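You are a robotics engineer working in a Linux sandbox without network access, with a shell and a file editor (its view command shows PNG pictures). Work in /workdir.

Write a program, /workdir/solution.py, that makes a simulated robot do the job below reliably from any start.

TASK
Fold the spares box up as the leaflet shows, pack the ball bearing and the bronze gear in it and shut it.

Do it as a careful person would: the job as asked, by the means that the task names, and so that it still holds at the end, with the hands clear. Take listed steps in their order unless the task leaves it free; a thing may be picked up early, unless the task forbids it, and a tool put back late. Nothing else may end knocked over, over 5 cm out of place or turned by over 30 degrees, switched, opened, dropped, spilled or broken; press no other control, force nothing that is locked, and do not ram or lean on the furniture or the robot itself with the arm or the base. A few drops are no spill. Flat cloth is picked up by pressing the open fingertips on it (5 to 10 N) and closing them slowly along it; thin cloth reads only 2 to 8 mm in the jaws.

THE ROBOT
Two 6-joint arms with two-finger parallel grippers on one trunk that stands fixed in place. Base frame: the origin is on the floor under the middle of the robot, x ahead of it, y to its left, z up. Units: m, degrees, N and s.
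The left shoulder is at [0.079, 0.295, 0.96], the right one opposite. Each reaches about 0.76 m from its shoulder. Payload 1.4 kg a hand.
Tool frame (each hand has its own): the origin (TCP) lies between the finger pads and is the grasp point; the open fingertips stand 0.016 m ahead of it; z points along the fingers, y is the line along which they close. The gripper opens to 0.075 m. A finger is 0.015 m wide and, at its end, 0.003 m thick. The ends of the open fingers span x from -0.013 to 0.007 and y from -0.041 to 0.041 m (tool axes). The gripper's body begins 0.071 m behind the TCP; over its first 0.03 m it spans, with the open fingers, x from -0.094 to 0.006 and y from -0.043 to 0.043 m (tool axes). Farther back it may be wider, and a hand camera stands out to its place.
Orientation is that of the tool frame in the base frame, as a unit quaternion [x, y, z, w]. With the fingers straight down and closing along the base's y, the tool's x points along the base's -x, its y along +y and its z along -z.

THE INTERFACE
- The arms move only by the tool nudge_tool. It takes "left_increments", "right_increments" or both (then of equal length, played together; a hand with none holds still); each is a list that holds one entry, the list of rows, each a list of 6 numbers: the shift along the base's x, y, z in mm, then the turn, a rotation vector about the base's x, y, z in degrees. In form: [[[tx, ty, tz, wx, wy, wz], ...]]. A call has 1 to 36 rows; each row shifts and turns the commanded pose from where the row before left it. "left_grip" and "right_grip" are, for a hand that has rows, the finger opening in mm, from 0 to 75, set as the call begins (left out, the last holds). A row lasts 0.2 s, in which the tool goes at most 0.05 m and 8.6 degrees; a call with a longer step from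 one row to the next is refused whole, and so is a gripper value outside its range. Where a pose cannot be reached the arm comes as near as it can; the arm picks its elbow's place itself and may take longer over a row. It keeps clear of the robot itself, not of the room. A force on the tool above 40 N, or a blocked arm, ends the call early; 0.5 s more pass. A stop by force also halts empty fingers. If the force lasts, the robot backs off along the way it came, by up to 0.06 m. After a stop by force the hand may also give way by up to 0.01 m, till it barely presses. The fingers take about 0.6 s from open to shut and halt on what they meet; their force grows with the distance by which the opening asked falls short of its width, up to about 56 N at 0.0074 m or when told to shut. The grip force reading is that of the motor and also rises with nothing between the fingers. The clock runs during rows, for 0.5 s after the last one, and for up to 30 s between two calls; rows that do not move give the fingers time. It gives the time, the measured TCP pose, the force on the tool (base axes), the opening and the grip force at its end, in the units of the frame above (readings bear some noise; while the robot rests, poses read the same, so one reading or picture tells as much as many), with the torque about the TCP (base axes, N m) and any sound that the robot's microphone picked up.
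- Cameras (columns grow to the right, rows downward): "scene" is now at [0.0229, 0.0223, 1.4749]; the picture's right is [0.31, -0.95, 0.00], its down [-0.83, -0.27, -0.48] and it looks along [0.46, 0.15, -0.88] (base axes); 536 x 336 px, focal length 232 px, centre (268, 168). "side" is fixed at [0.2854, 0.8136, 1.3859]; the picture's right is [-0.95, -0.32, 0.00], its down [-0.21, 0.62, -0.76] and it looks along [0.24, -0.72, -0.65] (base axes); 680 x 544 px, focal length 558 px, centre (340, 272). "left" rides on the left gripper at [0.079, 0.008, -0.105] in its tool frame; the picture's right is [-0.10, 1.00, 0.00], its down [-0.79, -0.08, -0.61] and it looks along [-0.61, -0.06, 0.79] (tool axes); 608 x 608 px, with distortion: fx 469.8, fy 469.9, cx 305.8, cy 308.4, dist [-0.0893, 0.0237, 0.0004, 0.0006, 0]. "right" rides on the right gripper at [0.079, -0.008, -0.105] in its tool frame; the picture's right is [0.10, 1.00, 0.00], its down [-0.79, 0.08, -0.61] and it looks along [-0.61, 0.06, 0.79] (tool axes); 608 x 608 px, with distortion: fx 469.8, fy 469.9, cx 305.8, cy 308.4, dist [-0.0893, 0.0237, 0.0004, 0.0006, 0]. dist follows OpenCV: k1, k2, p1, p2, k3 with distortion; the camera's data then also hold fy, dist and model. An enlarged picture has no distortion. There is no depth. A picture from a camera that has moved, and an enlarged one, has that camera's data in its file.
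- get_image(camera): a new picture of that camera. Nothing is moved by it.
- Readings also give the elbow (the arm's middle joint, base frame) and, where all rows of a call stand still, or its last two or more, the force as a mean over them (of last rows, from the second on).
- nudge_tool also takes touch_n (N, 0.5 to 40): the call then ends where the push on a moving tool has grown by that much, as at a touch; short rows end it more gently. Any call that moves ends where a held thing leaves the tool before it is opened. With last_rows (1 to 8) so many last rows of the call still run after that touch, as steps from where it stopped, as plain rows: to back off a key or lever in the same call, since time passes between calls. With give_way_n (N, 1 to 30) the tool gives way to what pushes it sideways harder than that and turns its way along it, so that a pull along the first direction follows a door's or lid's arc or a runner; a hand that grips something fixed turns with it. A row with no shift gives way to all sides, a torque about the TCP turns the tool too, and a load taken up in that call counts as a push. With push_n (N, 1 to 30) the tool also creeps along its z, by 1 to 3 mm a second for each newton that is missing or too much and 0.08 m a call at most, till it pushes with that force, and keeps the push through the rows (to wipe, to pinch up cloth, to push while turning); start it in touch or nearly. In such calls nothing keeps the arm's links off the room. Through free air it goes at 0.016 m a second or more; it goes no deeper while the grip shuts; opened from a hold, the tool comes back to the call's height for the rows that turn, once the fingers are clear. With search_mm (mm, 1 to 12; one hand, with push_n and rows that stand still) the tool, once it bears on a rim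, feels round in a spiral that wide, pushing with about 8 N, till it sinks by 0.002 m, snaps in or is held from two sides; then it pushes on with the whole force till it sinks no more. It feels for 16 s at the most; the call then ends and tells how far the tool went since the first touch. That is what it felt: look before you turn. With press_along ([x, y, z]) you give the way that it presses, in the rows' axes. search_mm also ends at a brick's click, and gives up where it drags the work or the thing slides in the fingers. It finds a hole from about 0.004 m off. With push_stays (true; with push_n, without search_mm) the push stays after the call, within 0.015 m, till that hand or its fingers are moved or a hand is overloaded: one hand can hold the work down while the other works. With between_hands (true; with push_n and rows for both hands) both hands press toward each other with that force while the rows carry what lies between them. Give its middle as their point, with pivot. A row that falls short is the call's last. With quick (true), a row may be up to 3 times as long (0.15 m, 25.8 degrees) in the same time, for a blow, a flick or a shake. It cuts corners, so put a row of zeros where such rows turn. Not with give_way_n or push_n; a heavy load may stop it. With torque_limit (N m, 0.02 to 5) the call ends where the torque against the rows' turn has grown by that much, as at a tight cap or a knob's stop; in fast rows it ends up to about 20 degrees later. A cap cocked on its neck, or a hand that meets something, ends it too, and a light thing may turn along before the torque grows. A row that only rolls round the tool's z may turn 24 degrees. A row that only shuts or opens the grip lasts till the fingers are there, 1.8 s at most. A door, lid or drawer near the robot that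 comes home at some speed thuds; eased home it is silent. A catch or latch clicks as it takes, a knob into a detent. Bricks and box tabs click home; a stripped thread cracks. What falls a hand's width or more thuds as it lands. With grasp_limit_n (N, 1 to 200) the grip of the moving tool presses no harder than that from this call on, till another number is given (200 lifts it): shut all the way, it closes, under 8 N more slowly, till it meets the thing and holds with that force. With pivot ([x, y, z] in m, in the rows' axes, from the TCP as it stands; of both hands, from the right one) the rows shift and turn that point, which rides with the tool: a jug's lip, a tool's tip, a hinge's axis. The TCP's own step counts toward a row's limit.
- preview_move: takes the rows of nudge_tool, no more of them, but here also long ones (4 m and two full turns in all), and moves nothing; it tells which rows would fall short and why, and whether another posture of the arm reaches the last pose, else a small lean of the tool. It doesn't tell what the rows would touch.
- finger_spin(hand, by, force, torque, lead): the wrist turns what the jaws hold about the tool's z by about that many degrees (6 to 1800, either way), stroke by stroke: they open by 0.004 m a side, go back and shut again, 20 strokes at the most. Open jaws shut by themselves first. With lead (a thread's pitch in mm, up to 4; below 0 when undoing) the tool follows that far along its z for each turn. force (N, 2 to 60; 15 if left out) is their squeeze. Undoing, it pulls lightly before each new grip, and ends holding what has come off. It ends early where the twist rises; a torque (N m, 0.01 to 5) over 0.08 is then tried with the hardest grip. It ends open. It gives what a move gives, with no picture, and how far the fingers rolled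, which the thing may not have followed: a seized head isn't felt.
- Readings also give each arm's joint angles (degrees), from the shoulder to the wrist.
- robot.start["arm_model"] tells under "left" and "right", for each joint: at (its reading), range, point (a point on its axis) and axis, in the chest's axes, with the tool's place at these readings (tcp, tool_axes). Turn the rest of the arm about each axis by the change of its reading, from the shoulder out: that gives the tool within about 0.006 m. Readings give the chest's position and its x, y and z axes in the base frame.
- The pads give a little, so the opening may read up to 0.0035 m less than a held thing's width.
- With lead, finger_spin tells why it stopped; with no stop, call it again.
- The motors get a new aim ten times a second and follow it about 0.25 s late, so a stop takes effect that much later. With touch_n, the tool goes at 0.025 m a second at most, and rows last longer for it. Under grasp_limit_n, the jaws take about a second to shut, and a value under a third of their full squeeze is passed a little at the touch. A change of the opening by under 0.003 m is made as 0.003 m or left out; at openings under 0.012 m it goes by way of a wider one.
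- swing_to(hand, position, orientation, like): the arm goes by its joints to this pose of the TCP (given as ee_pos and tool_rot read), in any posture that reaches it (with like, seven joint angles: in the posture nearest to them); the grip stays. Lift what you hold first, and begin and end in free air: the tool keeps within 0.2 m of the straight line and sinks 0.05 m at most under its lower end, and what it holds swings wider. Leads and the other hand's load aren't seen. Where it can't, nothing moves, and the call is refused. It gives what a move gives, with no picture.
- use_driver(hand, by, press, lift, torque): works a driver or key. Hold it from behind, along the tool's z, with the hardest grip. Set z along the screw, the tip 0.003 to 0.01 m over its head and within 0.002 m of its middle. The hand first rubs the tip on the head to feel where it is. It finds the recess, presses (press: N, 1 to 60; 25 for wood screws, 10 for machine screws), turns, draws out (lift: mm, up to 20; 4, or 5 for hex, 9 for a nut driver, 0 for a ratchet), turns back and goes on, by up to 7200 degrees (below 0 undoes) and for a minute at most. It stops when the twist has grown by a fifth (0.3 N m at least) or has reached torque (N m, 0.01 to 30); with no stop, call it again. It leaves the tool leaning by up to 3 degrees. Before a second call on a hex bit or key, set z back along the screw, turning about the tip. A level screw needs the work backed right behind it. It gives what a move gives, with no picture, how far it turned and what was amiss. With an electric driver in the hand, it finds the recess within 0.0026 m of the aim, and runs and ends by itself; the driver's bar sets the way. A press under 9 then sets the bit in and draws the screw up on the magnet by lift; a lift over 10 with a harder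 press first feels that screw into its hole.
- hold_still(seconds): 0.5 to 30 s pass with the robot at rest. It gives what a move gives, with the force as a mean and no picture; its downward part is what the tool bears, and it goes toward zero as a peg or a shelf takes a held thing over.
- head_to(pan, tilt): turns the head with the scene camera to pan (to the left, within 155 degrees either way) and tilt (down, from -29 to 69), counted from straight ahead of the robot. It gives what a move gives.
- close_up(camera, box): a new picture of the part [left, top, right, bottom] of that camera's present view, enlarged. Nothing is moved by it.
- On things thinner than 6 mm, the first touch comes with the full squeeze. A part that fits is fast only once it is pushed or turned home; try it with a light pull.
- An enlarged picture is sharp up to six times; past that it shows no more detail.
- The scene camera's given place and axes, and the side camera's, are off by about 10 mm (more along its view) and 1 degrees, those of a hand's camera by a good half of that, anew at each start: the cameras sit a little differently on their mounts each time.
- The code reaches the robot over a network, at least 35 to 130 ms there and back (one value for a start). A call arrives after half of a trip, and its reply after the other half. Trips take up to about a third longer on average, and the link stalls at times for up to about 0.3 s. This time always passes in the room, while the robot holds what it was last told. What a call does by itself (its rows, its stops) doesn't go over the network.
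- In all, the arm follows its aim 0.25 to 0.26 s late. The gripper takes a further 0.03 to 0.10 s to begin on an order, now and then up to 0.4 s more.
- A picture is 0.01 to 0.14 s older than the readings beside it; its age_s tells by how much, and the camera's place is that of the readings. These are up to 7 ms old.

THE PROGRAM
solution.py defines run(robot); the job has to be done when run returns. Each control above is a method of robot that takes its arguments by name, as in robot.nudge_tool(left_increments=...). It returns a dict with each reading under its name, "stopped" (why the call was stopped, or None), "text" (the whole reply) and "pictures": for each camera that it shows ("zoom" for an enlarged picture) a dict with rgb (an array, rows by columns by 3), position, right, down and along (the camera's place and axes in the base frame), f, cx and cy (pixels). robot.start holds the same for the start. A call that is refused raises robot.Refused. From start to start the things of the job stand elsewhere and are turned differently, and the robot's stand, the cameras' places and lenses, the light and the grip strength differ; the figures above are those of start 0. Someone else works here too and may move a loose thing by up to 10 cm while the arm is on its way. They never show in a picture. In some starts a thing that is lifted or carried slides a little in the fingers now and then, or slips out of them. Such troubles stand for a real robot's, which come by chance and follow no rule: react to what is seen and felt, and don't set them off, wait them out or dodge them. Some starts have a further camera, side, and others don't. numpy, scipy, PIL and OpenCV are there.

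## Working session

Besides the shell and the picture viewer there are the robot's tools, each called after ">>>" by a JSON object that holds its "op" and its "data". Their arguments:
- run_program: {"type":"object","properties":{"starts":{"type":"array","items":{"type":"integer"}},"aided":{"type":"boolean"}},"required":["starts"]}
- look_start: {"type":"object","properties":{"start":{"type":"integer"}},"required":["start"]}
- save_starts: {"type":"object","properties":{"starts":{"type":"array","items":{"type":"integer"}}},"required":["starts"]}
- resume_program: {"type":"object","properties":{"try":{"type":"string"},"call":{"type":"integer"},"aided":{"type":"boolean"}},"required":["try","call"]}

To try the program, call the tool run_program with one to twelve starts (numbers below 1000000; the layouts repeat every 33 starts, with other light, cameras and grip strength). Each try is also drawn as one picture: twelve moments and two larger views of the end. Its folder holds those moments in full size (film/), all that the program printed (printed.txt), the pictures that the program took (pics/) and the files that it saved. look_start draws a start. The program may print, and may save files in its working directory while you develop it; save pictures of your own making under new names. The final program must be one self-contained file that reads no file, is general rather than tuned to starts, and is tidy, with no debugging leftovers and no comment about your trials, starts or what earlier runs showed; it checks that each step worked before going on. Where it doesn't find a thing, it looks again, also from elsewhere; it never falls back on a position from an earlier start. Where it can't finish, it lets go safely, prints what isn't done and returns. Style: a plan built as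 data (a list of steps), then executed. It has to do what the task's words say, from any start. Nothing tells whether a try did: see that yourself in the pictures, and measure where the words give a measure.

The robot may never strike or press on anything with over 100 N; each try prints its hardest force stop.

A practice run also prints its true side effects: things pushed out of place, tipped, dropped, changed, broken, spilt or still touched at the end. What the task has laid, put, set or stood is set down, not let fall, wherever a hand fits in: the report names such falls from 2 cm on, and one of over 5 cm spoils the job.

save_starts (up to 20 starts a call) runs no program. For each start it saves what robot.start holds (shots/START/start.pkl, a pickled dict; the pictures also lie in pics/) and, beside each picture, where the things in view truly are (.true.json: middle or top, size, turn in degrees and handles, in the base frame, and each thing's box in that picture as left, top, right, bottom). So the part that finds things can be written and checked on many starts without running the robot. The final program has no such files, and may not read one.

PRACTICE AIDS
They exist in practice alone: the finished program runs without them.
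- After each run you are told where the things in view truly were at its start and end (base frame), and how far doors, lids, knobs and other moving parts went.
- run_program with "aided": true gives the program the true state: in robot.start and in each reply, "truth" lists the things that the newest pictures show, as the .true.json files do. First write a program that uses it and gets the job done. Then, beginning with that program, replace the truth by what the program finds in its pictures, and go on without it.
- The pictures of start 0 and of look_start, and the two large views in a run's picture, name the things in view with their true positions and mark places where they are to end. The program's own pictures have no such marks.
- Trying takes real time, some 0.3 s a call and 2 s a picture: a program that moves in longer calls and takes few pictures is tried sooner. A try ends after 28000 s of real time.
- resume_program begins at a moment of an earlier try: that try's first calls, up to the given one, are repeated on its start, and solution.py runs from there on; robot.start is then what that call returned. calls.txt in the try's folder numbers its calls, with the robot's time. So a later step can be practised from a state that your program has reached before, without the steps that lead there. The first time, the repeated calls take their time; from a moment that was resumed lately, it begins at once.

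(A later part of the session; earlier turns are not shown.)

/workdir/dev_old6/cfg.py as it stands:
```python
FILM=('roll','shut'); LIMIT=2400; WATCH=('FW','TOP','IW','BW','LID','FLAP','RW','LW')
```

```bash
cd /workdir; grep -v "^     f[01]" runs/094_start5/log.txt | cut -c1-220 | tail -60
```

```text
 799 1794 w2170    place 0.94 (512 -140 25) 0s
 799 1794 w2170   > slide  1.28 R hd 115 lean  1 az-155 
 809 1816 w2196    box (504 -142 25) d(31.2 -4.6 0.0) RBE 98/95? LBE 95/94 RW 99/99 ag 0.60 0.5s
 809 1816 w2196   > pinch LW 0.94 L hd -62 lean 19 az  50 44
 832 1856 w2240    box (506 -142 25) d(31.3 -4.2 -0.2) RBE 98/95? LBE 95/94 RW 100/99 LW 15/20 ag 0.62 1.0s
 832 1856 w2240   > pinch LW 0.94 L hd -63 lean 19 az  50 44
 855 1896 w2285    box (506 -143 25) d(31.5 -4.0 -0.2) RBE 98/95? LBE 95/94 RW 100/99 LW 32/36 ag 0.62 1.2s
 855 1896 w2287   > fold LW 22 1.02 R hd -44 lean 24 az-120 | hd -59 lean 12 az  90
 888 1971 w2402    box (509 -142 26) d(31.4 -4.1 -0.1) RBE 98/95? LBE 95/94 RW 100/99 LW 62/64 ag 0.62 1.2s
 888 1971 w2403   > fold LW 22 1.02 R hd -46 lean 24 az-150 | hd -59 lean 12 az  60
 915 2039 w2503    box (510 -142 26) d(31.4 -4.3 -0.3) RBE 97/95? LBE 95/94 RW 100/99 LW 90/92 ag 0.61 1.2s
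 915 2039 w2503 == fold the lid flap
 915 2039 w2504   > pinch FLAP 0.94 R hd  23 lean 19 az -89 44
 935 2079 w2550    box (512 -145 26) d(31.7 -5.0 -0.3) RBE 96/95? LBE 94/94 FLAP 8/17! RW 100/99 LW 90/92 ag 0.63 1.3s
 935 2079 w2551   > pinch FLAP 0.94 R hd  23 lean 19 az -89 44
   ## STOPPED stopped in row 2 (right hand): the held thing left the tool; the commanded pose is now the measured one
 959 2120 w2592    box (512 -145 26) d(31.4 -4.9 -0.3) RBE 96/95? LBE 94/94 FLAP 10/18 RW 100/99 LW 90/92 ag 0.63 1.2s
 959 2120 w2592   > pinch FLAP 0.94 R hd  23 lean 19 az -89 44
 981 2161 w2635    box (512 -145 25) d(31.5 -5.2 -0.3) RBE 96/95? LBE 94/94 FLAP 24/29 RW 100/99 LW 90/92 ag 0.63 1.3s
 981 2161 w2636   > fold FLAP 1 0.94 L hd  28 lean 24 az  90 | hd -60 lean  0 az-180
1009 2208 w2700    box (512 -145 25) d(31.3 -5.2 -0.4) RBE 96/95? LBE 94/94 FLAP 49/50 RW 100/99 LW 90/92 ag 0.63 1.6s
1009 2208 w2700 == raise the back wall
1009 2208 w2749    place 0.78 (445 -35 12) 45s
1009 2208 w2749   > slide  1.28 R hd 107 lean  1 az-163 
1019 2261 w2801    box (445 -38 12) d(31.5 -4.3 -0.4) RBE 96/95? LBE 96/94 FLAP 49/50 RW 100/99 LW 90/92 ag 0.60 0.8s
1019 2261 w2805   > lift_lid  0.78 L hd  13 lean 32 az-170 | hd  44 lean 12 az -90
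   ## STOPPED stopped in row 2 (left hand): the force on the tool passed its limit at 50 N (the readings are from after the stop); the commanded pose is now the measured one
ute
    r=_execute(bench,step,*a)
  File "solution.py", line 2183, in execute
    bench.attempt(move.act, choice)
    ~~~~~~~~~~~~~^^^^^^^^^^^^^^^^^^
  File "solution.py", line 2331, in <lambda>
    setattr(cls,name,lambda s,*a,**k: f(old,s,*a,**k)); return f
                                      ~^^^^^^^^^^^^^^
  File "solution.py", line 2374, in _
    old(s,f,*a)
    ~~~^^^^^^^^
  File "solution.py", line 2026, in attempt
    act(choice)
    ~~~^^^^^^^^
  File "solution.py", line 2370, in f
    try: act(*a)
         ~~~^^^^
  File "solution.py", line 1660, in lift_lid
    rig.go(side, path[1], within=1.5)
    ~~~~~~^^^^^^^^^^^^^^^^^^^^^^^^^^^
  File "solution.py", line 571, in go
    self.settle(side, within=within)
    ~~~~~~~~~~~^^^^^^^^^^^^^^^^^^^^^
  File "solution.py", line 2331, in <lambda>
    setattr(cls,name,lambda s,*a,**k: f(old,s,*a,**k)); return f
                                      ~^^^^^^^^^^^^^^
  File "solution.py", line 2393, in _
    a=s.arms[side]; log('   settle miss',a.pose()[0]-a.goal[0],'at',a.goal[0],'force',a.force,'tip',tipforce(a)); raise
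                                                     ~~~~~~^^^
TypeError: 'NoneType' object is not subscriptable

1026 2280 w2827 box [414, -33, 1] 12.0 RS 90 LS 90 RBE 95 LBE 94 RFE 90 LFE 90 FW 89 TOP 95 IW 84 FLAP 50 RW 99 LW 92?
wall 17:36:55
```

```bash
cd /workdir; cat dev/g_ops.py
```

```text
# ---------------------------------------------------------------- paths on the card

SPRING = 0.54                          # share of its deepest fold that a crease keeps
LOW_FOLD = 62                          # a panel that seems to be folded by less may in truth lie much lower
MOMENT = 1.4                           # N mm that a crease resists with, per mm of its length
DRAG = 11                              # N with which the card is pressed to slide it
# Stages of raising the front wall: angles of the wall, its top and the inner wall; how far the finger reaches past the
# edge; the jaws' opening; the hand's outward lean; the force inward and downward.
RAISING = (((9, 10, 9), 9, 0, 22, (2.8, -1)), ((21, 11, 10), 12, 0, 20, (2.8, -0.5)), ((36, 12, 11), 15, 0, 17, (2.3, 0)),
           ((54, 12, 11), 19, 20, 15, (2.2, 0)), ((74, 10, 10), 23, 42, 17, (1.8, 0.3)), ((90, 12, 11), 24, 42, 19, (2.2, 1.3)))
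# Stages of turning the inner wall down: the outer fingertip, out from the front wall and up; the jaws' opening, lean and
# force. The jaws shut only when they are down near the tabs.
TURNING = ((20, 44, 42, 20, (4, 4)), (7, 38, 38, 16, (2.5, 5.5)), (1.5, 34, 35, 11, (1.5, 7.5)), (0, 28, 32, 7, (1, 8)),
           (0, 22, 28, 4, (0.5, 8)), (0, 16, 26, 3, (0, 8)), (0, 11, 26, 2, (0, 7)), (0, 11, 19, 2, (0, 2)), (0, 11, 7.8, 2, (0, 2)))
# Stages of the lid's way: the back wall's angle, the lid's, and how far from the lid's crease the finger pushes.
SHUTTING = ((48, 4, 100), (62, 8, 70), (77, 10, 48), (90, 12, 38), (90, 30, 44), (90, 48, 58), (90, 58, 74), (90, 64, 88))
WALL_HEIGHT = 49.5
TUCK_GAP = 41                          # opening of the jaws that straddle the crease of the lid's flap
PAD = vec(-3, 0, -9)                   # where the pads hold a thing, from the middle of the fingertips
SIDES = ["right side", "left side"]
WINGS = ["right lid wing", "left lid wing"]
FRONT_EARS = ["left front ear", "right front ear"]
BACK_EARS = ["left back ear", "right back ear"]

# How a job is to be done: its rating, the working hand, that hand's path and the path's number, the other hand's path.
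Choice = namedtuple("Choice", "score side path number second", defaults=(-9, None, None, None, None))


def other(side):
    return HANDS[1 - HANDS.index(side)]


def best_of(choices, enough=np.inf):
    best = Choice()
    for choice in choices:
        best = max(best, choice, key=lambda choice: choice.score)
        if best.score >= enough:
            break
    return best


def leaning(R):
    return np.degrees(np.arccos(np.clip(-R[..., 2, 2], -1, 1)))


def grid(*ranges):
    return [a.ravel().astype(float) for a in np.meshgrid(*ranges)]


def stacked(ways):
    """Waypoints, each given for many paths, as arrays over the paths and their waypoints."""
    count = max(len(way[0]) for way in ways)
    return [np.stack([np.broadcast_to((*way, NO_LOAD)[k], (count, *shape)) for way in ways], 1)
            for k, shape in enumerate([(3,), (3, 3), (6,)])]


def backed(way, by=70, rise=1.0):
    """A waypoint in free air, back along the fingers and upward."""
    p, R = way[:2]
    return p + by * unit(rise * EZ - R[..., 2]), R


def crease_moment(name):
    _, low, high = extent(name)
    return MOMENT * (high - low)


def bending(name, rest, angle):
    """The moment that it takes to fold a crease from its angle of rest on to this one."""
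    return crease_moment(name) * np.clip((angle - rest) / (rest / SPRING - rest + 8) - rest / 250, 0, 1)


def lowest_corner(R):
    """The lower corner of a fingertip, from its middle."""
    return R[..., 0] * np.where(R[..., 2, :1] > 0, FIN_EDGE[0], FIN_FRONT)


def spanning(box, name, s, level, angle, force=0, rise=0, shift=0):
    """Waypoints of jaws that span a panel from its crease to its edge, one finger on the card and one beside it,
    and turn with it."""
    origin, axes = box.crease(name)
    turn = rot(-angle * axes[:, 1])
    R = turn @ rot(np.degrees(2.7 / span(name)) * axes[:, 1]) @ level
    middle = vecs(span(name) / 2, s, 0.1) @ axes.T - lowest_corner(level)[..., 2:] * EZ
    p = origin + middle @ turn.T + rise * EZ + shift * axes[:, 0]
    if not angle:
        return p, R, push(-force * EZ, lowest_corner(R))
    bending = np.r_[0, 0, 0, -min(angle / 13, 1) * crease_moment(name) * axes[:, 1]]
    return p, R, push(-force * EZ - axes[:, 0], (vecs(0, s, 0) @ axes.T - middle @ turn.T + lowest_corner(R)) * [1, 1, 0] - (p * EZ)) + bending


def clamping(box, name, r, s, slant, flip):
    """Jaws round a panel, their tips r from its crease and s along it; slant turns the fingers in its plane."""
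    origin, axes = box.panel(name)
    R = hand_axes(-vecs(cosd(slant), sind(slant), 0), vecs(-flip * sind(slant), flip * cosd(slant), 0))
    return origin + vecs(r, s, 0) @ axes.T, axes @ R


def pushing(box, name, about, overlap, s, R, moment=0, thrust=0, gap=0):
    """Waypoints at which the (inner) finger reaches so far past a panel's edge and pushes it from outside to fold the
    crease named by about, with a thrust toward that crease; and by what angle the finger overhangs the edge."""
    origin, axes = box.panel(name)
    hinge, ground = box.crease(about)
    edge = origin + vecs(span(name), s, -CARD / 2) @ axes.T
    rise = np.degrees(np.arctan2(-axes[2, 0], -axes[2, 2])) + 180
    upright = axes @ rot(-max(90 - rise, 0) * EY if rise < 300 else (rise - 450) * EY)
    points = finger_points(0, 1)
    if gap:
        points[:, 1] = np.minimum(points[:, 1], 0) - gap / 2
    mirror = vecs(1, np.sign(R[..., 1] @ cross(axes[:, 1], EZ) + 1e-9), 1)
    points = points * mirror[:, None] @ inverse(R) @ upright
    tip = points[:, finger_points(0, 1)[:, 2] == 0, 0].min(1)

    def leads(overlap):
        return points[..., 2] - 3 * np.maximum(points[..., 0] - tip[:, None] - overlap, 0)

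    lead = leads(overlap).max(1)
    weight = np.exp(leads(overlap) - lead[:, None])
    contact = (points * weight[..., None]).sum(1) / weight.sum(1)[:, None]
    p = edge - vecs(overlap + tip, contact[:, 1], lead) @ upright.T
    contact = contact @ upright.T
    lever = p + contact - hinge
    lever -= ground[:, 1] * (lever @ ground[:, 1])[:, None]
    force = moment * cross(lever, ground[:, 1]) / dot(lever, lever)[:, None] - thrust * unit(lever)
    return (p, R, push(force, contact)), np.degrees(np.arctan2(leads(overlap + 6).max(1) - leads(overlap - 3).max(1), 9))


def touching(box, name, r, s, R):
    """Where shut fingers touch a panel's outer face with their tips r from its crease: the fingertips' place, the point
    of touch from there, and how far that is from the crease."""
    origin, axes = box.panel(name)
    skin = FINGER_SKIN @ (inverse(R) @ axes).astype(np.float32)
    lead = skin[..., 2] - 2 * np.maximum(skin[..., 0] + r - span(name), 0)
    weight = np.exp(lead - lead.max(1, keepdims=True))
    contact = (weight[:, None] @ skin)[:, 0] / weight.sum(1)[:, None]
    return origin + vecs(r, s - contact[:, 1], -CARD / 2 - lead.max(1)) @ axes.T, contact @ axes.T, r + contact[:, 0]


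def passing(obstacles, feet, width):
    """How far a thing whose foot goes along these places keeps from what is not below it, once it has been lifted."""
    way = np.concatenate([np.linspace(a, b, 12) for a, b in zip(feet[1:], feet[2:])])[:, None]
    return np.where(obstacles[:, 2] > way[..., 2] - 4, norm((obstacles - way)[..., :2]), 99).min() - width / 2


class Hands:
    """What the hands can do with the box and the loose things. Each job has a method that plans it and one that does it."""

    def __init__(self, rig):
        self.rig, self.box, self.table, self.things, self.shunned = rig, None, None, {}, []

    def obstacles(self, box, touched):
        """Points of the raised panels and the loose things: those to keep clear of, and those that may be touched."""
        return [np.concatenate([box.raised_points([name for name in PANELS if (name in touched) == which])]
                               + [place + thing_points(name) for name, place in self.things.items() if (name in touched) == which])
                for which in (False, True)]

    def ways(self, side, ways, gaps, boxes, touched, merit=1, **options):
        """Rate paths of a hand; those that begin like one that has failed rate lower."""
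        p, R, load = stacked(ways)
        failures = sum((norm(rotvec(R[:, 1] @ failed.T)) < 22) * (hand == side) for hand, failed in self.shunned)
        merit = np.minimum(merit, np.where(failures, 0.7 ** failures, np.inf))
        return Ways(self.rig.arms[side], self, p, R, load, gaps, boxes, touched, merit, **options)

    def shun(self, choice):
        if choice.side:
            self.shunned.append((choice.side, choice.path[1][1]))

    def withdraw(self):
        """Let go and take both hands up and away, wherever they are."""
        for side, arm in sorted(self.rig.arms.items(), key=lambda item: -item[1].pose()[0][2]):
            p, R = arm.pose()
            arm.trim = np.zeros(6)
            for ways in ([(p, R)], [(p + max(75 - p[2], 15) * EZ, R)]):
                try:
                    self.rig.go(side, *ways, speed=80, grip=min(arm.gap + 14, 75) if arm.gap > 1 else None)
                except Failed:
                    pass
            self.park(side)

    def park(self, *sides, poses=PARKED):
        self.rig.travel({side: self.rig.arms[side].solve(*poses[side]) for side in sides or HANDS})
        for side in sides or HANDS:
            if not self.rig.arms[side].exact:
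                self.rig.renew(side)

    def enter(self, side, way, gap):
        self.rig.travel({side: self.rig.arms[side].solve(*way[:2])}, {side: gap})

    def alone(self, works):
        """The better hand for a job."""
        return best_of(Choice(ways.score[0], ways.side, ways.path(0), ways.index[0]) for ways in map(works, HANDS) if len(ways.score))

    def pair(self, holds, works):
        """The same, with the other hand holding."""
        best = Choice()
        for worker in sorted(map(works, HANDS), key=lambda ways: -ways.score[:40].sum()):
            if best.score < 0.9 and len(worker.score) and worker.score[0] > best.score:
                holder = holds(other(worker.side))
                score, i, k = best_pair(holder, worker) if len(holder.score) else (-9, 0, 0)
                if score > best.score:
                    best = Choice(score, worker.side, worker.path(k), worker.index[k], holder.path(i))
        return best

    # ---- holding the card down

    def holds(self, side, spots, boxes, force=15, height=CARD, touched=(), lean=0):
        """Ways to press shut fingers on one of these spots of the base, best with this lean toward the lid."""
        R = np.tile(HOLDS, (len(spots), 1, 1))
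        corner = lowest(R)
        p = np.repeat([self.box.at("base", x, y, height) for x, y in spots], len(HOLDS), 0) - corner
        way = p, R, push(-force * EZ, corner)
        return self.ways(side, [backed(way)] + [way] * len(boxes) + [backed(way)], 0, boxes[:1] + boxes + boxes[-1:], touched,
                         merit=1.2 - leaning(rot(lean * rot_z(self.box.yaw)[:, 0]) @ R) / 80)

    def press(self, side, path):
        p, R, load = path[1]
        self.enter(side, path[0], 0)
        self.rig.go(side, (p + 5 * EZ, R), within=2)
        self.rig.go(side, (p, R), (p, R, load), speed=14)

    def lift(self, side, path):
        p, R = self.rig.arms[side].pose()
        self.rig.go(side, (p, path[-1][1]), (p + 8 * EZ, path[-1][1]), path[-1])
        self.park(side)

    # ---- sliding the box

    def drags(self, side, boxes):
        """Ways to press the open fingers on the card and slide it through these places."""
        spots = [(0, y, CARD) for y in (0, 190) if y == 0 or self.box.edge_height("lid") < 4]
        spot, heading, lean = grid(range(len(spots)), np.arange(0, 360, 15), np.arange(-30, 31, 10))
        level = rot_z(heading) @ rot(vecs(0, lean, 0)) @ down(0)
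        places = np.array(spots)[spot.astype(int)] - lowest_corner(level)
        ways = [(box.centre + places @ rot_z(box.yaw).T, rot_z(box.yaw) @ level) for box in boxes]
        slide = 0.45 * unit(boxes[-1].centre - boxes[0].centre)
        pressed = [(p, R, push(DRAG * (slide * (k > 0) - EZ), lowest_corner(R))) for k, (p, R) in enumerate(ways)]
        support = [(p[:, 0] - 38 * np.abs(R[:, 0, 1]) - self.table.front - 5) / 15 for p, R in ways]
        return self.ways(side, [backed(ways[0])] + pressed + [backed(ways[-1])], 75, boxes[:1] + boxes + boxes[-1:], (),
                         merit=np.min(support + [1.25 - np.abs(lean) / 80 - spot / 10], 0), keep=1)

    def carries(self, side, name, boxes):
        """Ways to grip a standing wall and slide the box by it through these places."""
        r, s, flip, slant = grid((span(name) * 0.45,), (0, 25, -25), (1, -1), np.arange(-32, 33, 8))
        ways = [clamping(box, name, r, s, slant, flip) for box in boxes]
        ways = [backed(ways[0]), ways[0]] + [(*way, push(-2 * EZ)) for way in ways[1:]] + [backed(ways[-1])]
        return self.ways(side, ways, [34] + [3] * len(boxes) + [26], boxes[:1] + boxes + boxes[-1:], carried(name),
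                         merit=1.25 - np.abs(s) / 200 - np.abs(slant) / 120, keep=1)

    def latched(self):
        return self.box.angles["front wall"] > 80

    def standing(self):
        return [name for name in SIDES if self.box.angles[name] > 65]

    def plan_slide(self, goal):
        boxes = [self.box.toward(goal, share) for share in np.linspace(0, 1, 4)]
        if self.standing():
            return best_of(self.alone(lambda side: self.carries(side, name, boxes)) for name in self.standing())
        return self.alone(lambda side: self.drags(side, boxes))

    def slide(self, choice):
        rig, side, path = self.rig, choice.side, choice.path
        if self.standing():
            self.enter(side, path[0], 34)
            rig.go(side, path[1], within=1.5)
            rig.grip(side, 0, grasp_limit_n=200)
            rig.go(side, *path[2:-1], speed=70)
            rig.follow(side, path[-2:-1], most=2)
            rig.go(side, path[-2])
            rig.grip(side, 26)
            rig.go(side, path[-1])
        else:
            self.enter(side, path[0], 75)
            rig.go(side, (path[1][0] + 7 * EZ, path[1][1]), within=2)
            rig.go(side, path[1][:2], path[1], speed=14)
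            rig.go(side, *path[2:-1], speed=50)
            p, R, load = path[-2]
            for _ in range(2):
                behind = (p - rig.arms[side].pose()[0]) * [1, 1, 0]
                if norm(behind) > 4:
                    load = load + push(min(0.2, 3 / norm(behind)) * behind)
                    rig.go(side, (p, R, load))
            p, R = rig.arms[side].pose()
            rig.go(side, (p, R, push(-DRAG * EZ)), (p, R), (p + 8 * EZ, R), path[-1])
        self.park(side)

    # ---- picking a flat panel off the table

    @staticmethod
    def middle(name):
        return 13 * PANELS[name][2][0] * ("wing" in name)

    def pinch_holds(self, name):
< truncated lines 294-466 >
...max(inner, 10 - top)
        return [((angles[0], top + angles[1], inner + 1.4 * angles[2]), *rest) for angles, *rest in RAISING if angles[0] > wall + 6], TURNING

    def roll_gaps(self):
        return [stage[2] for stages in self.roll_stages() for stage in stages]

    def front_rolls(self, side):
        """Ways to push the front wall up, turn the inner wall over the ears, shut the jaws on both and press on their top."""
        s, hand, merit = self.front_hands()
        origin, axes = self.box.crease("front wall")
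        (raising, turning), gaps, boxes, ways = self.roll_stages(), self.roll_gaps(), [], []
        for angles, overlap, gap, lean, (inward, downward) in raising:
            boxes.append(self.front_box(*angles))
            way = pushing(boxes[-1], "inner wall", "front wall", overlap, s, hand(lean), gap=gap)[0]
            ways.append((*way[:2], push(-inward * axes[:, 0] - downward * EZ)))
        for out, high, gap, lean, (inward, downward) in turning:
            boxes.append(self.front_box(90, 65, np.interp(high, (28, 44), (110, 15))))
            middle = vecs(out + CARD / 2 - gap / 2 * cosd(lean), s, high - CARD / 2 + gap / 2 * sind(lean))
            ways.append((origin + middle @ axes.T, hand(lean), push(-inward * axes[:, 0] - downward * EZ)))
        p, R = ways[0][:2]
        if raising:
            overlap = min(14, self.box.at("inner wall", 0, -170, 0)[2] - 2)
            p = pushing(self.box, "inner wall", "front wall", overlap, s, R, gap=gaps[0])[0][0]
        first = p + (7 * unit(axes[:, 0] + (gaps[0] > 0) * EZ) if raising else 16 * axes[:, 0]), R
        p, R = ways[-1][:2]
        corner = lowest(R)
        top = p - (p + corner)[:, 2:] * EZ + WALL_HEIGHT * EZ, R, push(-20 * EZ, corner)
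        return self.ways(side, [backed(first), first] + ways + [top, backed(top, 40)], gaps[:1] * 2 + gaps + [0, 0],
                         [self.box] * 2 + boxes + boxes[-1:] * 2, carried("front wall") + FRONT_EARS, merit=merit)

    def plan_roll(self):
        spots = [(x, y) for x in (0, 30, -30) for y in (30, 50)]
        return self.pair(lambda side: self.holds(side, spots, [self.box], lean=20), self.front_rolls)

    def roll(self, choice):
        _, side, path, _, hold = choice
        rig, arm, (p, R, _), gaps = self.rig, self.rig.arms[side], path[1], self.roll_gaps()
        inward = -self.box.crease("front wall")[1][:, 0]
        self.press(other(side), hold)
        self.enter(side, path[0], gaps[0])
        rig.go(side, (p + 5 * EZ, R), within=2)
        rig.go(side, path[1], within=1.5)
        rig.go(side, (p + 10 * inward, R, push(2 * inward)), speed=20)
        stages = list(zip(path[2:-2], gaps))
        for way, gap in stages[:-2]:
            with suppress(Slipped):
                rig.follow(side, [way], grip=gap, most=3, speed=40)
        for most in (5, 7):
            if arm.pose()[0][2] > way[0][2] + 2.5:
                with suppress(Slipped):
                    rig.follow(side, [way] * 2, most=most)
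        arm.trim = np.zeros(6)
        for way, gap in stages[-2:] + stages[-1:]:
            with suppress(Slipped):
                rig.follow(side, [way], grip=gap, most=2, speed=30)
        (p, R), clamped, arm.trim = arm.pose(), 6 < arm.gap < 12, np.zeros(6)
        with suppress(Slipped):
            rig.go(side, (p - 3 * EZ, R, push(-22 * EZ * clamped)), (p - 3 * EZ, R), speed=20)
        with suppress(Slipped):
            rig.go(side, (p, R), grip=max(30, arm.gap + 14))
        top, R, load = path[-2]
        top = top + ((p - top) @ inward + 2.5) * inward
        rig.go(side, (top + 9 * EZ - 2.5 * inward, R), speed=90)
        if clamped:
            rig.go(side, (top + 5 * EZ, R), grip=0, within=1.3)
            rig.go(side, (top, R), (top, R, load), speed=25, rest=2)
        self.lift(side, path)
        self.lift(other(side), hold)

    def plan_seat(self, x):
        return self.alone(lambda side: self.holds(side, [(x, -71.5)], [self.box], 20, WALL_HEIGHT, carried("front wall") + FRONT_EARS))

    def seat(self, choice):
        self.press(choice.side, choice.path)
        self.rig.wait(2)
        self.lift(choice.side, choice.path)

    # ---- the lid

    def lid_lifts(self, side, top):
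        """Ways to raise the back wall by the lid's flap. The flap is bent back a little, which keeps the lid straight."""
        r, s, flip, slant = grid((17,), (0, 22, -22), (1, -1), np.arange(-32, 33, 8))
        flap, start = self.box.angles["lid flap"], self.box.angles["back wall"]
        walls = [*np.linspace(start, top, 5), 0.7 * top, 0.45 * top]
        bends = [0, 7, 14, 20, 24, 12, 0]
        boxes = [self.box.folded({"back wall": wall, "lid": self.box.angles["lid"] + bend / 5, "lid flap": flap - bend})
                 for wall, bend in zip(walls, bends)]
        ways = [(*clamping(box, "lid flap", r, s, slant, flip), push(min(bend / 10, 1.5) * box.panel("lid")[1][:, 2]))
                for box, bend in zip(boxes, bends)]
        return self.ways(side, [backed(ways[0])] + ways + [backed(ways[-1], 60, 0)], [40] + [3] * len(boxes) + [30],
                         boxes[:1] + boxes + boxes[-1:], ["lid flap"], merit=1.25 - np.abs(s) / 200 - np.abs(slant) / 120)

    def plan_lift(self):
        """The higher the lid can be taken, the better."""
        def lifted(top):
            choice = self.pair(lambda side: self.holds(side, spots, [self.box]), lambda side: self.lid_lifts(side, top))
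            return choice._replace(score=min(choice.score, (top - 44) / 30))

        spots = [(x, y) for x in (0, 30, -30) for y in (-10, -30, -45)]
        return best_of(map(lifted, (74, 66)), 0.73)

    def lift_lid(self, choice):
        _, side, path, _, hold = choice
        rig = self.rig
        self.press(other(side), hold)
        self.enter(side, path[0], 40)
        rig.go(side, path[1], within=1.5)
        rig.grip(side, 0, grasp_limit_n=200)
        for way in path[2:-3]:
            rig.go(side, way, speed=70)
        rig.wait(12)
        rig.go(side, *path[-3:-1], speed=90)
        rig.grip(side, 30)
        rig.go(side, path[-1])
        self.park(side)
        self.lift(other(side), hold)

    def lid_stages(self):
        """The stages of SHUTTING that are still ahead."""
        return [stage for stage in SHUTTING if stage[0] > min(self.box.angles["back wall"] + 8, 89)]

    def lid_sweeps(self, side):
        """Ways to push the back wall upright and the lid over with the shut fingers, and then to stand them behind the box."""
        s, twist, slant, apart, low, high = grid((0, 25, -25), np.arange(-180, 180, 15), (-24, -12, 0, 12, 24), (11, 22, 35), (34, 44), (56, 68, 80))
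        wall, lid = self.box.angles["back wall"], self.box.angles["lid"]
        first = wall, lid, np.interp(wall + lid, (30, 70), (122, 60))
        stages = [(wall, max(lid, min(first[1] + 10, 64)), r) for wall, lid, r in self.lid_stages()]
        axes = self.box.crease("back wall")[1]
        hand = rot(vecs(slant, 0, 0)) @ rot_z(twist) @ down(0)
        ways, boxes, merit = [], [], [1.3 - np.abs(s) / 150 - np.abs(slant) / 120]
        for k, (wall, lid, r) in enumerate([first] + stages):
            boxes.append(self.box.folded({"back wall": wall, "lid": lid}))
            R = axes @ rot(vecs(0, 90 - np.clip(wall + lid - apart, low + max(45 - wall - lid, 0), high), 0)) @ hand
            p, contact, reach = touching(boxes[-1], "lid", r, s, R)
            inward = boxes[-1].panel("lid")[1][:, 2]
            force = 230 / (reach + 45 * (lid < 20)) * (k > 0)
            ways.append((p - 12 * inward * (k == 0), R, push(force[:, None] * inward, contact)))
            merit.append((25 + 99 * (wall + lid < 60) + r - reach) / 15)
        post = touching(boxes[-1], "back wall", 0, s, R)[0]
        post -= (post[:, 2:] + lowest_corner(R)[:, 2:]) * EZ + axes[:, 0]
        ways += [(p - 12 * inward, R), (post + 14 * axes[:, 0] + 68 * EZ, R), (post + 9 * axes[:, 0] + 3 * EZ, R),
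                 (post, R, push(-14 * EZ, lowest_corner(R)))]
        return self.ways(side, [backed(ways[0], 190 - first[2], 0)] + ways + [(post + 25 * axes[:, 0] + 70 * EZ, R)], 0,
                         boxes[:1] + boxes + boxes[-1:] * 5, carried("back wall") + BACK_EARS, merit=np.min(merit, 0))

    def tucks(self, side):
        """Ways to stand the open jaws against the front wall, and then to hold the lid down with the inner finger
        while the outer one pushes the flap in."""
        s, twist, slant, lean = grid((0, 18, -18), (80, 90, 100, -80, -90, -100), np.arange(-24, 25, 8), (12, 16, 20))
        axes = self.box.crease("front wall")[1]
        R = axes @ rot(vecs(0, lean, 0)) @ rot(vecs(slant, 0, 0)) @ rot_z(twist) @ down(0)
        across = R[..., 1] * np.sign(R[..., 1] @ axes[:, 0])[:, None] * (TUCK_GAP + 1)
        inner = lowest_corner(R) - across / 2
        ways = [(self.box.at("base", 0, y, z) + np.outer(s, axes[:, 1]) - inner, R) for y, z in ((-90, 33), (-82, 33), (-112, 50), (-108, 138))]
        boxes = [self.box.folded({"back wall": 90.5, "lid": lid}) for lid in (45, 64, 64, 64)]
        rest = self.box.angles["lid flap"]
        for lid, flap, rise, downward, inward in ((64, 0, 20, 0, 0), (67, 0, 0, 1, 0), (67, 86, 0, 1, 2), (67, 108, 0, 1, 4.5),
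                                                  (80, 107, 0, 3, 4.5), (80, 0, 3, 0, 0), (90, 0, 0, 6, 0)):
            boxes.append(self.box.folded({"back wall": 90.5, "lid": lid, "lid flap": max(flap, rest, 90 * (lid > 70))}))
            origin, frame = boxes[-1].panel("lid")
            r = span("lid") + 1.5 - across @ frame[:, 0] + (across @ frame[:, 2] - 1.5) * cosd(flap) / sind(flap) if flap else 128
            ways.append((origin + vecs(r, -s, -CARD / 2 - rise) @ frame.T - inner, R,
                         push(downward * frame[:, 2], inner) + push(-inward * frame[:, 0], inner + across)))
        return self.ways(side, [backed(ways[0])] + ways + [backed(ways[-1])], TUCK_GAP, [self.box] + boxes + boxes[-1:],
                         carried("front wall") + FRONT_EARS + ["lid", "lid flap"],
                         merit=1.3 - np.abs(s) / 100 - np.abs(slant) / 80 - np.abs(cosd(twist)) - np.abs(lean - 16) / 80)

    def plan_shut(self):
        return self.pair(self.tucks, self.lid_sweeps)

    def shut(self, choice):
        _, side, path, _, tuck = choice
        rig, helper, arm = self.rig, other(side), self.rig.arms[other(side)]
        *sweep, off, above, behind, post, away = path
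        over, landed, half, tucked, lowered, loosed, home, clear = tuck[5:]
        self.enter(helper, tuck[0], TUCK_GAP)
        rig.go(helper, tuck[1], within=2)
        rig.go(helper, tuck[2], speed=20)
        self.enter(side, sweep[0], 0)
        rig.go(side, sweep[1], within=2.5)
        for way in sweep[2:] + sweep[-1:]:
            rig.follow(side, [way], most=2, speed=60)
        rig.arms[side].trim /= 3
        rig.go(side, sweep[-1])
        rig.go(helper, *tuck[3:5], over, within=1.5)
        rig.follow(helper, [landed] * 2, most=2, speed=30)
        rig.arms[side].trim = np.zeros(6)
        rig.go(side, off, above, behind, within=1.5)
        rig.go(side, (post[0] + 2 * EZ, post[1]), post, speed=15)
        rig.follow(helper, [half], most=4, speed=30)
        for most in (4, 6, 8):
            rig.follow(helper, [tucked] * 3 + [lowered] * 3, most=most, speed=30)
            if arm.pose()[0][2] < lowered[0][2] + 7:
                break
            arm.trim = np.zeros(6)
        else:
            raise Failed("the lid's flap does not go in")
        arm.trim = np.zeros(6)
        rig.follow(helper, [loosed] * 2, most=2, speed=30)
        rig.follow(helper, [home] * 2, most=3, speed=30)
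        rig.go(side, post[:2], behind, away)
        self.park(side)
        rig.wait(25)
        arm.trim = np.zeros(6)
        rig.go(helper, home[:2], (home[0] + 8 * EZ, home[1]), clear, speed=60)
        self.park(helper)

    # ---- moving the loose things

    def takes(self, side, name, routes):
        """Ways to grip a thing from above, carry it level along one of these routes of its foot, and set it down."""
        width, routes = THINGS[name][0], np.array(routes)
        heading, lean, route, turn = grid(np.arange(-180, 180, 15), np.arange(-40, 41, 10), range(len(routes)), np.arange(-60, 61, 30))
        first, count = rot_z(heading) @ rot(vecs(0, lean, 0)) @ down(0), routes.shape[1]
        ways = []
        for k, share in enumerate(np.clip(np.linspace(-0.4, 1.4, count), 0, 1)):
            R = rot_z(share * turn) @ first
            ways.append((routes[route.astype(int), k] - (R @ PAD) * [1, 1, 0] + (3.2 - lowest_corner(R)[:, 2:]) * EZ, R))
        others = {other: place for other, place in self.things.items() if other != name}
        obstacles = np.concatenate([self.box.raised_points(PANELS), [[0, 0, 0]]] + [place + thing_points(other) for other, place in others.items()])
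        rooms = vec(*(passing(obstacles, feet, width) for feet in routes))
        ways = [(ways[0][0] + 60 * EZ, first)] + ways + [(ways[-1][0] + 60 * EZ, R)]
        return self.ways(side, ways, [75, 75] + [width] * (count - 2) + [width + 9] * 2, [self.box] * len(ways), [name], keep=1,
                         merit=np.minimum(1.3 - np.abs(lean) / 70 - np.abs(turn) / 300 - route / 30, rooms[route.astype(int)] / 3))

    def plan_take(self, name, routes):
        return self.alone(lambda side: self.takes(side, name, routes)) if routes else Choice()

    def take(self, name, sees, choice):
        """Move a thing. sees gives its place from a picture and a rectangle to search."""
        rig, side, arm = self.rig, choice.side, self.rig.arms[choice.side]
        hover, (p, R, _), raised, *carry, (end, level, _), away = choice.path
        width, place, weight = THINGS[name][0], self.things[name], push(3 * EZ)
        self.enter(side, hover, 75)
        rig.settle(side, within=2.5)
        found = sees(rig.hand_view(side), place - 45, place + 45)
        if found is None or norm(found - place) > 22:
            raise Failed(f"the {name} is not where it was")
        p = p + found - place
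        rig.go(side, (p + 24 * EZ, R), within=2)
        rig.go(side, (p, R), within=1.5)
        rig.grip(side, 0, rows=6, grasp_limit_n=200)
        if abs(arm.gap - width) > 8:
            raise Failed(f"the jaws have missed the {name}")
        try:
            rig.go(side, (raised[0] + found - place, raised[1], weight), within=3)
            for way in carry:
                rig.go(side, (*way[:2], weight), speed=110)
            rig.settle(side, within=2)
            rig.go(side, (end + 8 * EZ, level, weight), within=2)
        except Slipped:
            raise
        except Failed:
            (*end, _), level = arm.pose()
            end = vec(*end, p[2])
        rig.go(side, (end, level, weight), (end, level, push(-3 * EZ)), speed=20)
        rig.grip(side, width + 9)
        rig.go(side, (end + 20 * EZ, level), (end + away[0] - choice.path[-2][0], level))
        self.park(side)
```

```bash
cd /workdir; cat dev/d_rig.py dev/driver.py dev/cfg.py; ls runs/094_start5 | head -30; tail -12 runs/094_start5/calls.txt | cut -c1-400
```

```text
# ---------------------------------------------------------------- motion

NO_LOAD = np.zeros(6)
EASE = vec(0.35, 0.1, 0.02, 0)         # what is left of a move's last step after each of its closing rows


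def push(force, offset=np.zeros(3)):
    """The load of a force that acts at this offset from the middle of the fingertips."""
    force, offset = np.broadcast_arrays(force, offset)
    return np.concatenate([force, cross(offset, force)], -1)


def hand_axes(fingers, x):
    """Tool axes with the fingers along one direction and the camera's side toward another."""
    z = unit(fingers)
    x = unit(x - z * dot(z, x)[..., None])
    return np.stack(np.broadcast_arrays(x, cross(z, x), z), -1)


def down(heading, lean=(0, 0, 0)):
    """Fingers down, their broad back toward this heading; lean is the angle and way by which the wrist leans over."""
    return rot(np.cross(EZ, lean)) @ rot_z(heading) @ np.diag([-1.0, 1, -1])


class Rig:
    """Moves the hands along true poses, and takes pictures."""

    def __init__(self, robot):
        self.robot = robot
        self.arms = {side: Arm(robot.start, side) for side in HANDS}
        self.scene = None
        self.reply = robot.start
        self.clicks = 0

    def send(self, commands, grips=None, **options):
        """Play joint commands, given for each hand as lists of equal length."""
        for side, gap in (grips or {}).items():
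            self.arms[side].opening = gap
        rows = {side: [] for side in commands}
        for step in zip(*commands.values()):
            starts = [self.arms[side].command for side in commands]
            whole = np.array([self.arms[side].row_to(q) for side, q in zip(commands, step)])
            parts = int(max(np.linalg.norm(whole[:, :3], axis=1).max() / 45, np.linalg.norm(whole[:, 3:], axis=1).max() / 8)) + 1
            for side, q0, q1 in zip(commands, starts, step):
                self.arms[side].command = q0
                rows[side] += [self.arms[side].row_to(q0 + (q1 - q0) * (i + 1) / parts).tolist() for i in range(parts)]
        for first in range(0, len(rows[side]), 36):
            call = {side + "_increments": [part[first:first + 36]] for side, part in rows.items()}
            call.update({side + "_grip": float(gap) for side, gap in (grips or {}).items()})
            reply = self.robot.nudge_tool(**call, **options)
            self.note(reply)
            short = [line for line in reply["text"].split("\n") if "out of reach" in line]
            if reply["stopped"] or short:
                self.stopped(commands, str(reply["stopped"] or short[0]))

    def stopped(self, moving, reason):
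        """A stop puts the commands where the hands are. After a slip the hand that stood still presses on as it did."""
        slipped = "left the tool" in reason
        before = {side: [arm.command] for side, arm in self.arms.items() if side not in moving and slipped}
        for side, arm in self.arms.items():
            if side in moving or self.reply["stopped"]:
                arm.command, arm.exact = arm.q.copy(), False
                if side not in before:
                    arm.wanted, arm.offset, arm.give, arm.goal = arm.q.copy(), np.zeros(6), np.zeros(6), None
        if before:
            self.send(before)
        raise (Slipped if slipped else Failed)("a move was stopped: " + reason)

    def renew(self, side):
        """Tell the robot outright where a hand in free air is to be, so that its command is known again."""
        arm = self.arms[side]
        p, R = arm.chain(arm.command)[:2]
        self.note(self.robot.swing_to(hand=side, position=((p - R @ TIP + TABLE * EZ) / 1000).tolist(),
                                      orientation=Rotation.from_matrix(R).as_quat().tolist()))
        arm.exact = True

    def note(self, reply):
        for arm in self.arms.values():
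            arm.read(reply)
        self.reply = reply
        self.clicks += sum(line.count("click") for line in reply["text"].split("\n") if "heard" in line)

    def wait(self, seconds):
        self.note(self.robot.hold_still(seconds=seconds))

    def move(self, paths, speed=150, grips=None, rest=0, **options):
        """Lead hands through waypoints (place, axes[, force]) together, at this speed in mm/s."""
        commands = {side: [] for side in paths}
        now = {side: self.arms[side].goal or (*self.arms[side].pose(), NO_LOAD) for side in paths}
        steps = {side: [] for side in paths}
        legs = list(zip(*paths.values()))
        for ways in legs:
            last = ways is legs[-1]
            ways = {side: (*way, NO_LOAD)[:3] for side, way in zip(paths, ways)}
            turns = {side: rotvec(ways[side][1] @ now[side][1].T) for side in paths}
            count = 1 + int(max(max(np.linalg.norm(ways[side][0] - now[side][0]) / (0.2 * speed),
                                    np.linalg.norm(turns[side]) / 7,
                                    np.linalg.norm((ways[side][2] - now[side][2])[:3]) / 4) for side in paths))
            for side in paths:
                (p0, R0, f0), (p1, _, f1) = now[side], ways[side]
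                for t in np.r_[np.arange(1, count), count - (EASE if last else EASE[-1:])] / count:
                    q = self.arms[side].solve(p0 + t * (p1 - p0), rot(t * turns[side]) @ R0)
                    if self.arms[side].margin(q) < 1.5:
                        raise Failed(f"the {side} hand cannot reach {np.round(p1)}")
                    steps[side].append((q, f0 + t * (f1 - f0)))
            now = ways
        for side in paths:
            arm = self.arms[side]
            commands[side] = [arm.aim(q, force) for q, force in steps[side]]
            commands[side] += commands[side][-1:] * rest
            arm.goal = now[side]
        self.send(commands, grips, **options)

    def settle(self, side, within=1.2):
        """Correct a hand that is in free air till it reads at its goal. It does not press on where it meets something."""
        arm = self.arms[side]
        arm.learn_sag()
        before = np.inf
        for _ in range(6):
            miss = arm.pose()[0] - arm.goal[0]
            if norm(miss) < within or (arm.force @ unit(miss) > 13 and norm(miss) > before - 1):
                break
            before = norm(miss)
            q0, q1 = arm.command, arm.correct(arm.solve(*arm.goal[:2]))
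            self.send({side: [q0 + (q1 - q0) * t for t in (0.75, 0.93, 1)]})
        arm.wanted, arm.offset = arm.q.copy(), arm.command - arm.q
        if norm(arm.pose()[0] - arm.goal[0]) > 9:
            raise Failed(f"something is in the way of the {side} hand")

    def go(self, side, *ways, speed=150, grip=None, within=None, rest=0, **options):
        self.move({side: list(ways)}, speed, None if grip is None else {side: grip}, rest, **options)
        if within:
            self.settle(side, within=within)

    def follow(self, side, ways, speed=60, most=8, **options):
        """Lead a hand against a resistance, pushing harder where it stays behind, by up to about this many newtons."""
        for way in ways:
            self.go(side, way, speed=speed, **options)
            self.press_on(side, most)

    def press_on(self, side, most):
        arm = self.arms[side]
        arm.trim = arm.trim + 0.65 * (arm.wanted - arm.q)
        arm.trim *= min(1, 5 * most / (norm(arm.chain(arm.q + arm.trim)[0] - arm.chain(arm.q)[0]) + 0.01))

    def travel(self, goals, grips=None):
        """Take hands through free air to these postures, all joints turning evenly."""
        starts = {side: self.arms[side].wanted for side in goals}
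        count = 3 + int(max(np.abs(goals[side] - starts[side]).max() for side in goals) / 6)
        commands = {}
        for side, q in goals.items():
            arm = self.arms[side]
            arm.trim, arm.goal = np.zeros(6), (*arm.true_chain(q)[:2], NO_LOAD)
            commands[side] = [arm.aim(starts[side] + t * (q - starts[side]), NO_LOAD)
                              for t in np.r_[np.arange(1, count), count - EASE] / count]
        self.send(commands, grips)

    def grip(self, side, gap, rows=3, **options):
        self.send({side: [self.arms[side].command] * rows}, {side: gap}, **options)

    def turn_head(self, pan):
        self.note(self.robot.head_to(pan=pan, tilt=60))
        self.scene = View(self.robot.get_image(camera="scene")["pictures"]["scene"])

    def scene_view(self, low=None, high=None):
        """A picture from the head, placed where the camera truly is: the whole, or enlarged on a part of the room."""
        if low is None:
            view = View(self.robot.get_image(camera="scene")["pictures"]["scene"])
        else:
            size = vec(*self.scene.rgb.shape[1::-1])
            pixels = self.scene.project(np.array(list(product(*zip(low, high)))))
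            part = np.r_[np.clip(pixels.min(0), 0, size - 30), np.clip(pixels.max(0), 30, size)]
            view = View(self.robot.close_up(camera="scene", box=part.astype(int).tolist())["pictures"]["zoom"])
        view.p, view.R = self.scene.p, self.scene.R
        return view

    def hand_view(self, side):
        """A picture of a hand's camera, placed where the camera truly is."""
        arm = self.arms[side]
        view = View(self.robot.get_image(camera=side)["pictures"][side])
        view.q = arm.joints_of(view)
        view.p, view.R = arm.camera_pose(view.q)
        return view

    def sight(self, side, view, points, ways):
        """Learn the arm's errors from a picture of a known outline."""
        arm = self.arms[side]
        spread = locate_camera(view, points, ways, arm.camera[1].T @ -arm.camera[0])
        if spread is None:
            return False
        spread = 4 * spread + np.diag([0.7 ** 2] * 3 + [0.2 ** 2] * 3)
        arm.sightings.append((view.q, view.p, view.R, np.linalg.cholesky(np.linalg.inv(spread)).T))
        return True

    def sight_fingertips(self, side, view):
        """Find the open fingers' tips, once their camera has shown them against three backgrounds."""
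        arm = self.arms[side]
        arm.views.append(view)
        corners = np.array([[6, way * (arm.gap / 2 + 1.4), 0] for way in (-1, 1)])
        offset, turn = arm.mount()
        if len(arm.views) >= 3 and (pixels := find_fingertips(arm.views, view.pixels((corners - offset) @ turn))) is not None:
            arm.tips_seen, arm.views = (view, corners, pixels), []




import traceback
RESUME=None; STOP=None; FILM=(); PATCH=None; QUIT=None; LIMIT=2600
class Quit(BaseException): pass
filming=None
cv2.setNumThreads(1)
def stamp(b): return '%4d %4.0f w%4.0f'%(b.rig.robot.n,b.rig.robot.clock,time.time()-T0)
def fn_name(f):
    a=''
    while hasattr(f,'func'): a=' '.join(SHORT.get(x,str(x)) for x in f.args if isinstance(x,(str,int,float))); f=f.func
    return f.__name__+' '+a
def compare(b,tag=''):
    spy=b.rig.robot; box=b.box; t=truth_box(spy) if spy.T else None
    o=['   box (%.0f %.0f %.0f)'%(*box.centre[:2],box.yaw)]
    if t: o.append('d(%.1f %.1f %.1f)'%(*(box.centre-t.centre)[:2],wrap(box.yaw-t.yaw)))
    tb=spy.T.get('spares box')
    if tb and tb['tilt']: o.append('TILT %s'%tb['tilt'])
    for k,v in SHORT.items():
        tr=spy.T.get('spares box '+k); a=box.angles[k]
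        if tr:
            if (abs(tr['now'])>1.5 or abs(a)>1.5) and not (b.latched() and k in LATCHED and abs(tr['now']-a)<5): o.append('%s %.0f/%.0f%s%s'%(v,a,tr['now'],'' if 'spares box '+k in spy.fresh else '?','!' if abs(a-tr['now'])>8 else ''))
        elif abs(a)>1.5: o.append('%s %.0f'%(v,a))
    log(stamp(b),*o,'ag %.2f'%b.agreement,tag)
def wrapm(cls,name):
    old=getattr(cls,name)
    def deco(f):
        setattr(cls,name,lambda s,*a,**k: f(old,s,*a,**k)); return f
    return deco
def snap(b,name,cam='side'):
    try: p=b.rig.robot.get_image(camera=cam)['pictures'][cam]
    except Exception: p=b.rig.robot.get_image(camera='scene')['pictures']['scene']
    cv2.imwrite(name+'.jpg',np.asarray(p['rgb'])[:,:,::-1])
@wrapm(Bench,'close_view')
def _(old,s,*boxes):
    r=old(s,*boxes); s.rig.robot.view=r; return r
@wrapm(Bench,'look')
def _(old,s,expected,*a,**k):
    t=time.process_time(); spy=s.rig.robot; before=s.box
    try: old(s,expected,*a,**k)
    finally:
        if QUIT and QUIT(s): s.quit=True
        compare(s,'%.1fs'%(time.process_time()-t)); v=spy.view[0]; tb=truth_box(spy) if spy.T else None
        cv2.imwrite('v%04d.png'%spy.n,v.rgb[:,:,::-1]); desc_=lambda b: b and (b.centre,b.yaw,b.angles)
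        pickle.dump(({k:x for k,x in v.__dict__.items() if k not in('rgb','smooth')},desc_(before),desc_(expected),desc_(s.box),desc_(tb),s.things),open('v%04d.pkl'%spy.n,'wb'))
@wrapm(Bench,'find_things')
def _(old,s,*a,**k):
    old(s,*a,**k); T=s.rig.robot.T
    log(stamp(s),'   things',*['%s %s'%(n[-4:],p.round())+(' d%s'%(p-to_world(T[n]['centre'])+THINGS[n][1]/2*EZ).round() if n in T else '') for n,p in s.things.items()])
@wrapm(Bench,'locate_head')
def _(old,s):
    r=old(s); compare(s,'head %s'%r); return r
@wrapm(Bench,'calibrate')
def _(old,s,*a):
    old(s,*a); log(stamp(s),'   sightings',[(len(a.sightings),a.tips_seen is not None) for a in s.rig.arms.values()],'front %.0f'%s.table.front)
@wrapm(Bench,'best_place')
def _(old,s,station,plan):
    t=time.process_time(); r=old(s,station,plan); log(stamp(s),'   place %.2f (%.0f %.0f %.0f) %.0fs'%(r[0],*r[1].centre[:2],r[1].yaw,time.process_time()-t)); return r
@wrapm(Bench,'attempt')
def _(old,s,act,*a):
    def f(*a):
        c=a[-1]
        if c.side: log(stamp(s),'  >',fn_name(act),'%.2f'%c.score,c.side[0].upper(),desc(c.path),'' if c.second is None else c.second if np.isscalar(c.second) else '| '+desc(c.second))
        global filming
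        if s.rig.robot.clock>LIMIT or getattr(s,'quit',0): raise Quit()
        if any(fn_name(act).startswith(x) for x in FILM): keep(s,None); filming=s,c.side
        try: act(*a)
        except Failed as e:
            log(stamp(s),'   TROUBLE',e,[(x.name,x.lineno) for x in traceback.extract_tb(e.__traceback__) if x.name not in('f','<lambda>','go','move','send','stopped')]); snap(s,'t%04d'%s.rig.robot.n); raise
        finally: filming=None
    old(s,f,*a)
def frame(tag,sides):
    b,side=filming; rig=b.rig; spy=rig.robot; Rb=rot_z(b.box.yaw); o=[]; cam=FILM_CAM or side
    pic=spy.get_image(camera=cam)['pictures'][cam]; name='f%04d'%spy.n; cv2.imwrite(name+'.jpg',np.asarray(pic['rgb'])[:,:,::-1])
    for h in sides:
        a=rig.arms[h]; p,R=a.pose(); e=p-a.goal[0] if a.goal else p*0
        o.append('%s p%s e%s r%s F%s g%.1f s%.0f'%(h[0].upper(),(p-b.box.centre)@Rb,e@Rb,(rotvec(R@a.goal[1].T)@Rb).round() if a.goal else '',(tipforce(a)@Rb).round(),a.gap,a.squeeze))
    log('    ',name,tag,*o,' '.join('%s %.0f'%(v,spy.T['spares box '+k]['now']) for k,v in SHORT.items() if v in WATCH and 'spares box '+k in spy.fresh))
FILM_CAM=None; WATCH=('FW','TOP','IW','RFE','LFE','RS','LS')
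for nm in('follow','grip'):
    @wrapm(Rig,nm)
    def _(old,s,side,*a,nm=nm,**k):
        try: old(s,side,*a,**k)
        finally:
            if filming: frame(nm[0],[side])
@wrapm(Rig,'settle')
def _(old,s,side,*a,**k):
    try: old(s,side,*a,**k)
    except Failed:
        a=s.arms[side]; log('   settle miss',a.pose()[0]-a.goal[0],'at',a.goal[0],'force',a.force,'tip',tipforce(a)); raise
    if filming and filming[1]==side: frame('s',[side])
_execute=execute
def execute(bench,step,*a):
    if not step.done(): log(stamp(bench),'==',step.title)
    r=_execute(bench,step,*a)
    if not r: log(stamp(bench),'NOT DONE',step.title)
    return r
def keep(bench,k):
    views=[v for v in [bench.rig.scene]+[a.tips_seen[0] for a in bench.rig.arms.values() if a.tips_seen] if v]
    for v in views[1:]: v.rgb=v.smooth=None
    st,rp=bench.station,bench.rig.reply; bench.station=st and tuple(st); bench.rig.reply=None
    save((bench,k),bench.rig,'k%04d'%bench.rig.robot.n); bench.station,bench.rig.reply=st,rp
def run(robot):
    log('wall',time.strftime('%X'))
    if RESUME:
        (bench,k),spy=load('/workdir/runs/'+RESUME+'.pkl',robot); bench.rig.robot=spy; bench.rig.reply=robot.start
        bench.station=next((s for s in(FLAT,TRAY,LID,SHUT) if bench.station and s[0]==bench.station[0] and len(s[2])==len(bench.station[2])),None)
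        if PATCH:
            call,k=PATCH; spy.n=call; d=pickle.load(open('/workdir/runs/%s/v%04d.pkl'%(RESUME.split('/')[0],call),'rb')); bench.box=Box(*d[3]); bench.things=d[5]
            bench.rig.note(robot.start)
            for a in bench.rig.arms.values(): a.exact=False
            bench.park()
    else: bench,k=Bench(Rig(Spy(robot))),0
    plan=build_plan(bench)
    if isinstance(k,str): k=[s.title for s in plan].index(k)
    try:
        for step in plan[k:]:
            if STOP and STOP in step.title: break
            if not step.done(): keep(bench,step.title)
            if not execute(bench,step) and step.needed: break
        else: log('ALL DONE')
    except Quit: log('QUIT')
    except Exception: log(traceback.format_exc()[-1200:])
    keep(bench,step.title); snap(bench,'end'); log(stamp(bench),bench.rig.robot.state()); log('wall',time.strftime('%X'))
FILM=('roll','shut','fold RW','fold LW','fold FLAP','lift'); LIMIT=2500; WATCH=('FW','TOP','IW','BW','LID','FLAP','RW','LW')
ROLLS=[]
@wrapm(Bench,'roll')
def _(old,s,c): ROLLS.append(1); old(s,c)
QUIT=lambda b: len(ROLLS)>=3 and not b.latched()
calls.txt
end.jpg
f0776.jpg
f0778.jpg
f0780.jpg
f0782.jpg
f0784.jpg
f0786.jpg
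f0788.jpg
f0790.jpg
f0792.jpg
f0865.jpg
f0867.jpg
f0869.jpg
f0871.jpg
f0873.jpg
f0875.jpg
f0877.jpg
f0879.jpg
f0881.jpg
f0896.jpg
f0898.jpg
f0900.jpg
f0902.jpg
f0904.jpg
f0906.jpg
f0908.jpg
f0989.jpg
f0991.jpg
f0993.jpg
1015 2251.8 s nudge_tool
1016 2253.2 s nudge_tool
1017 2255.1 s nudge_tool
1018 2260.9 s nudge_tool
1019 2261.0 s close_up
1020 2268.5 s nudge_tool
1021 2270.3 s nudge_tool
1022 2272.7 s nudge_tool
1023 2276.7 s nudge_tool
1024 2278.5 s nudge_tool
1025 2279.5 s nudge_tool
1026 2279.6 s get_image
```

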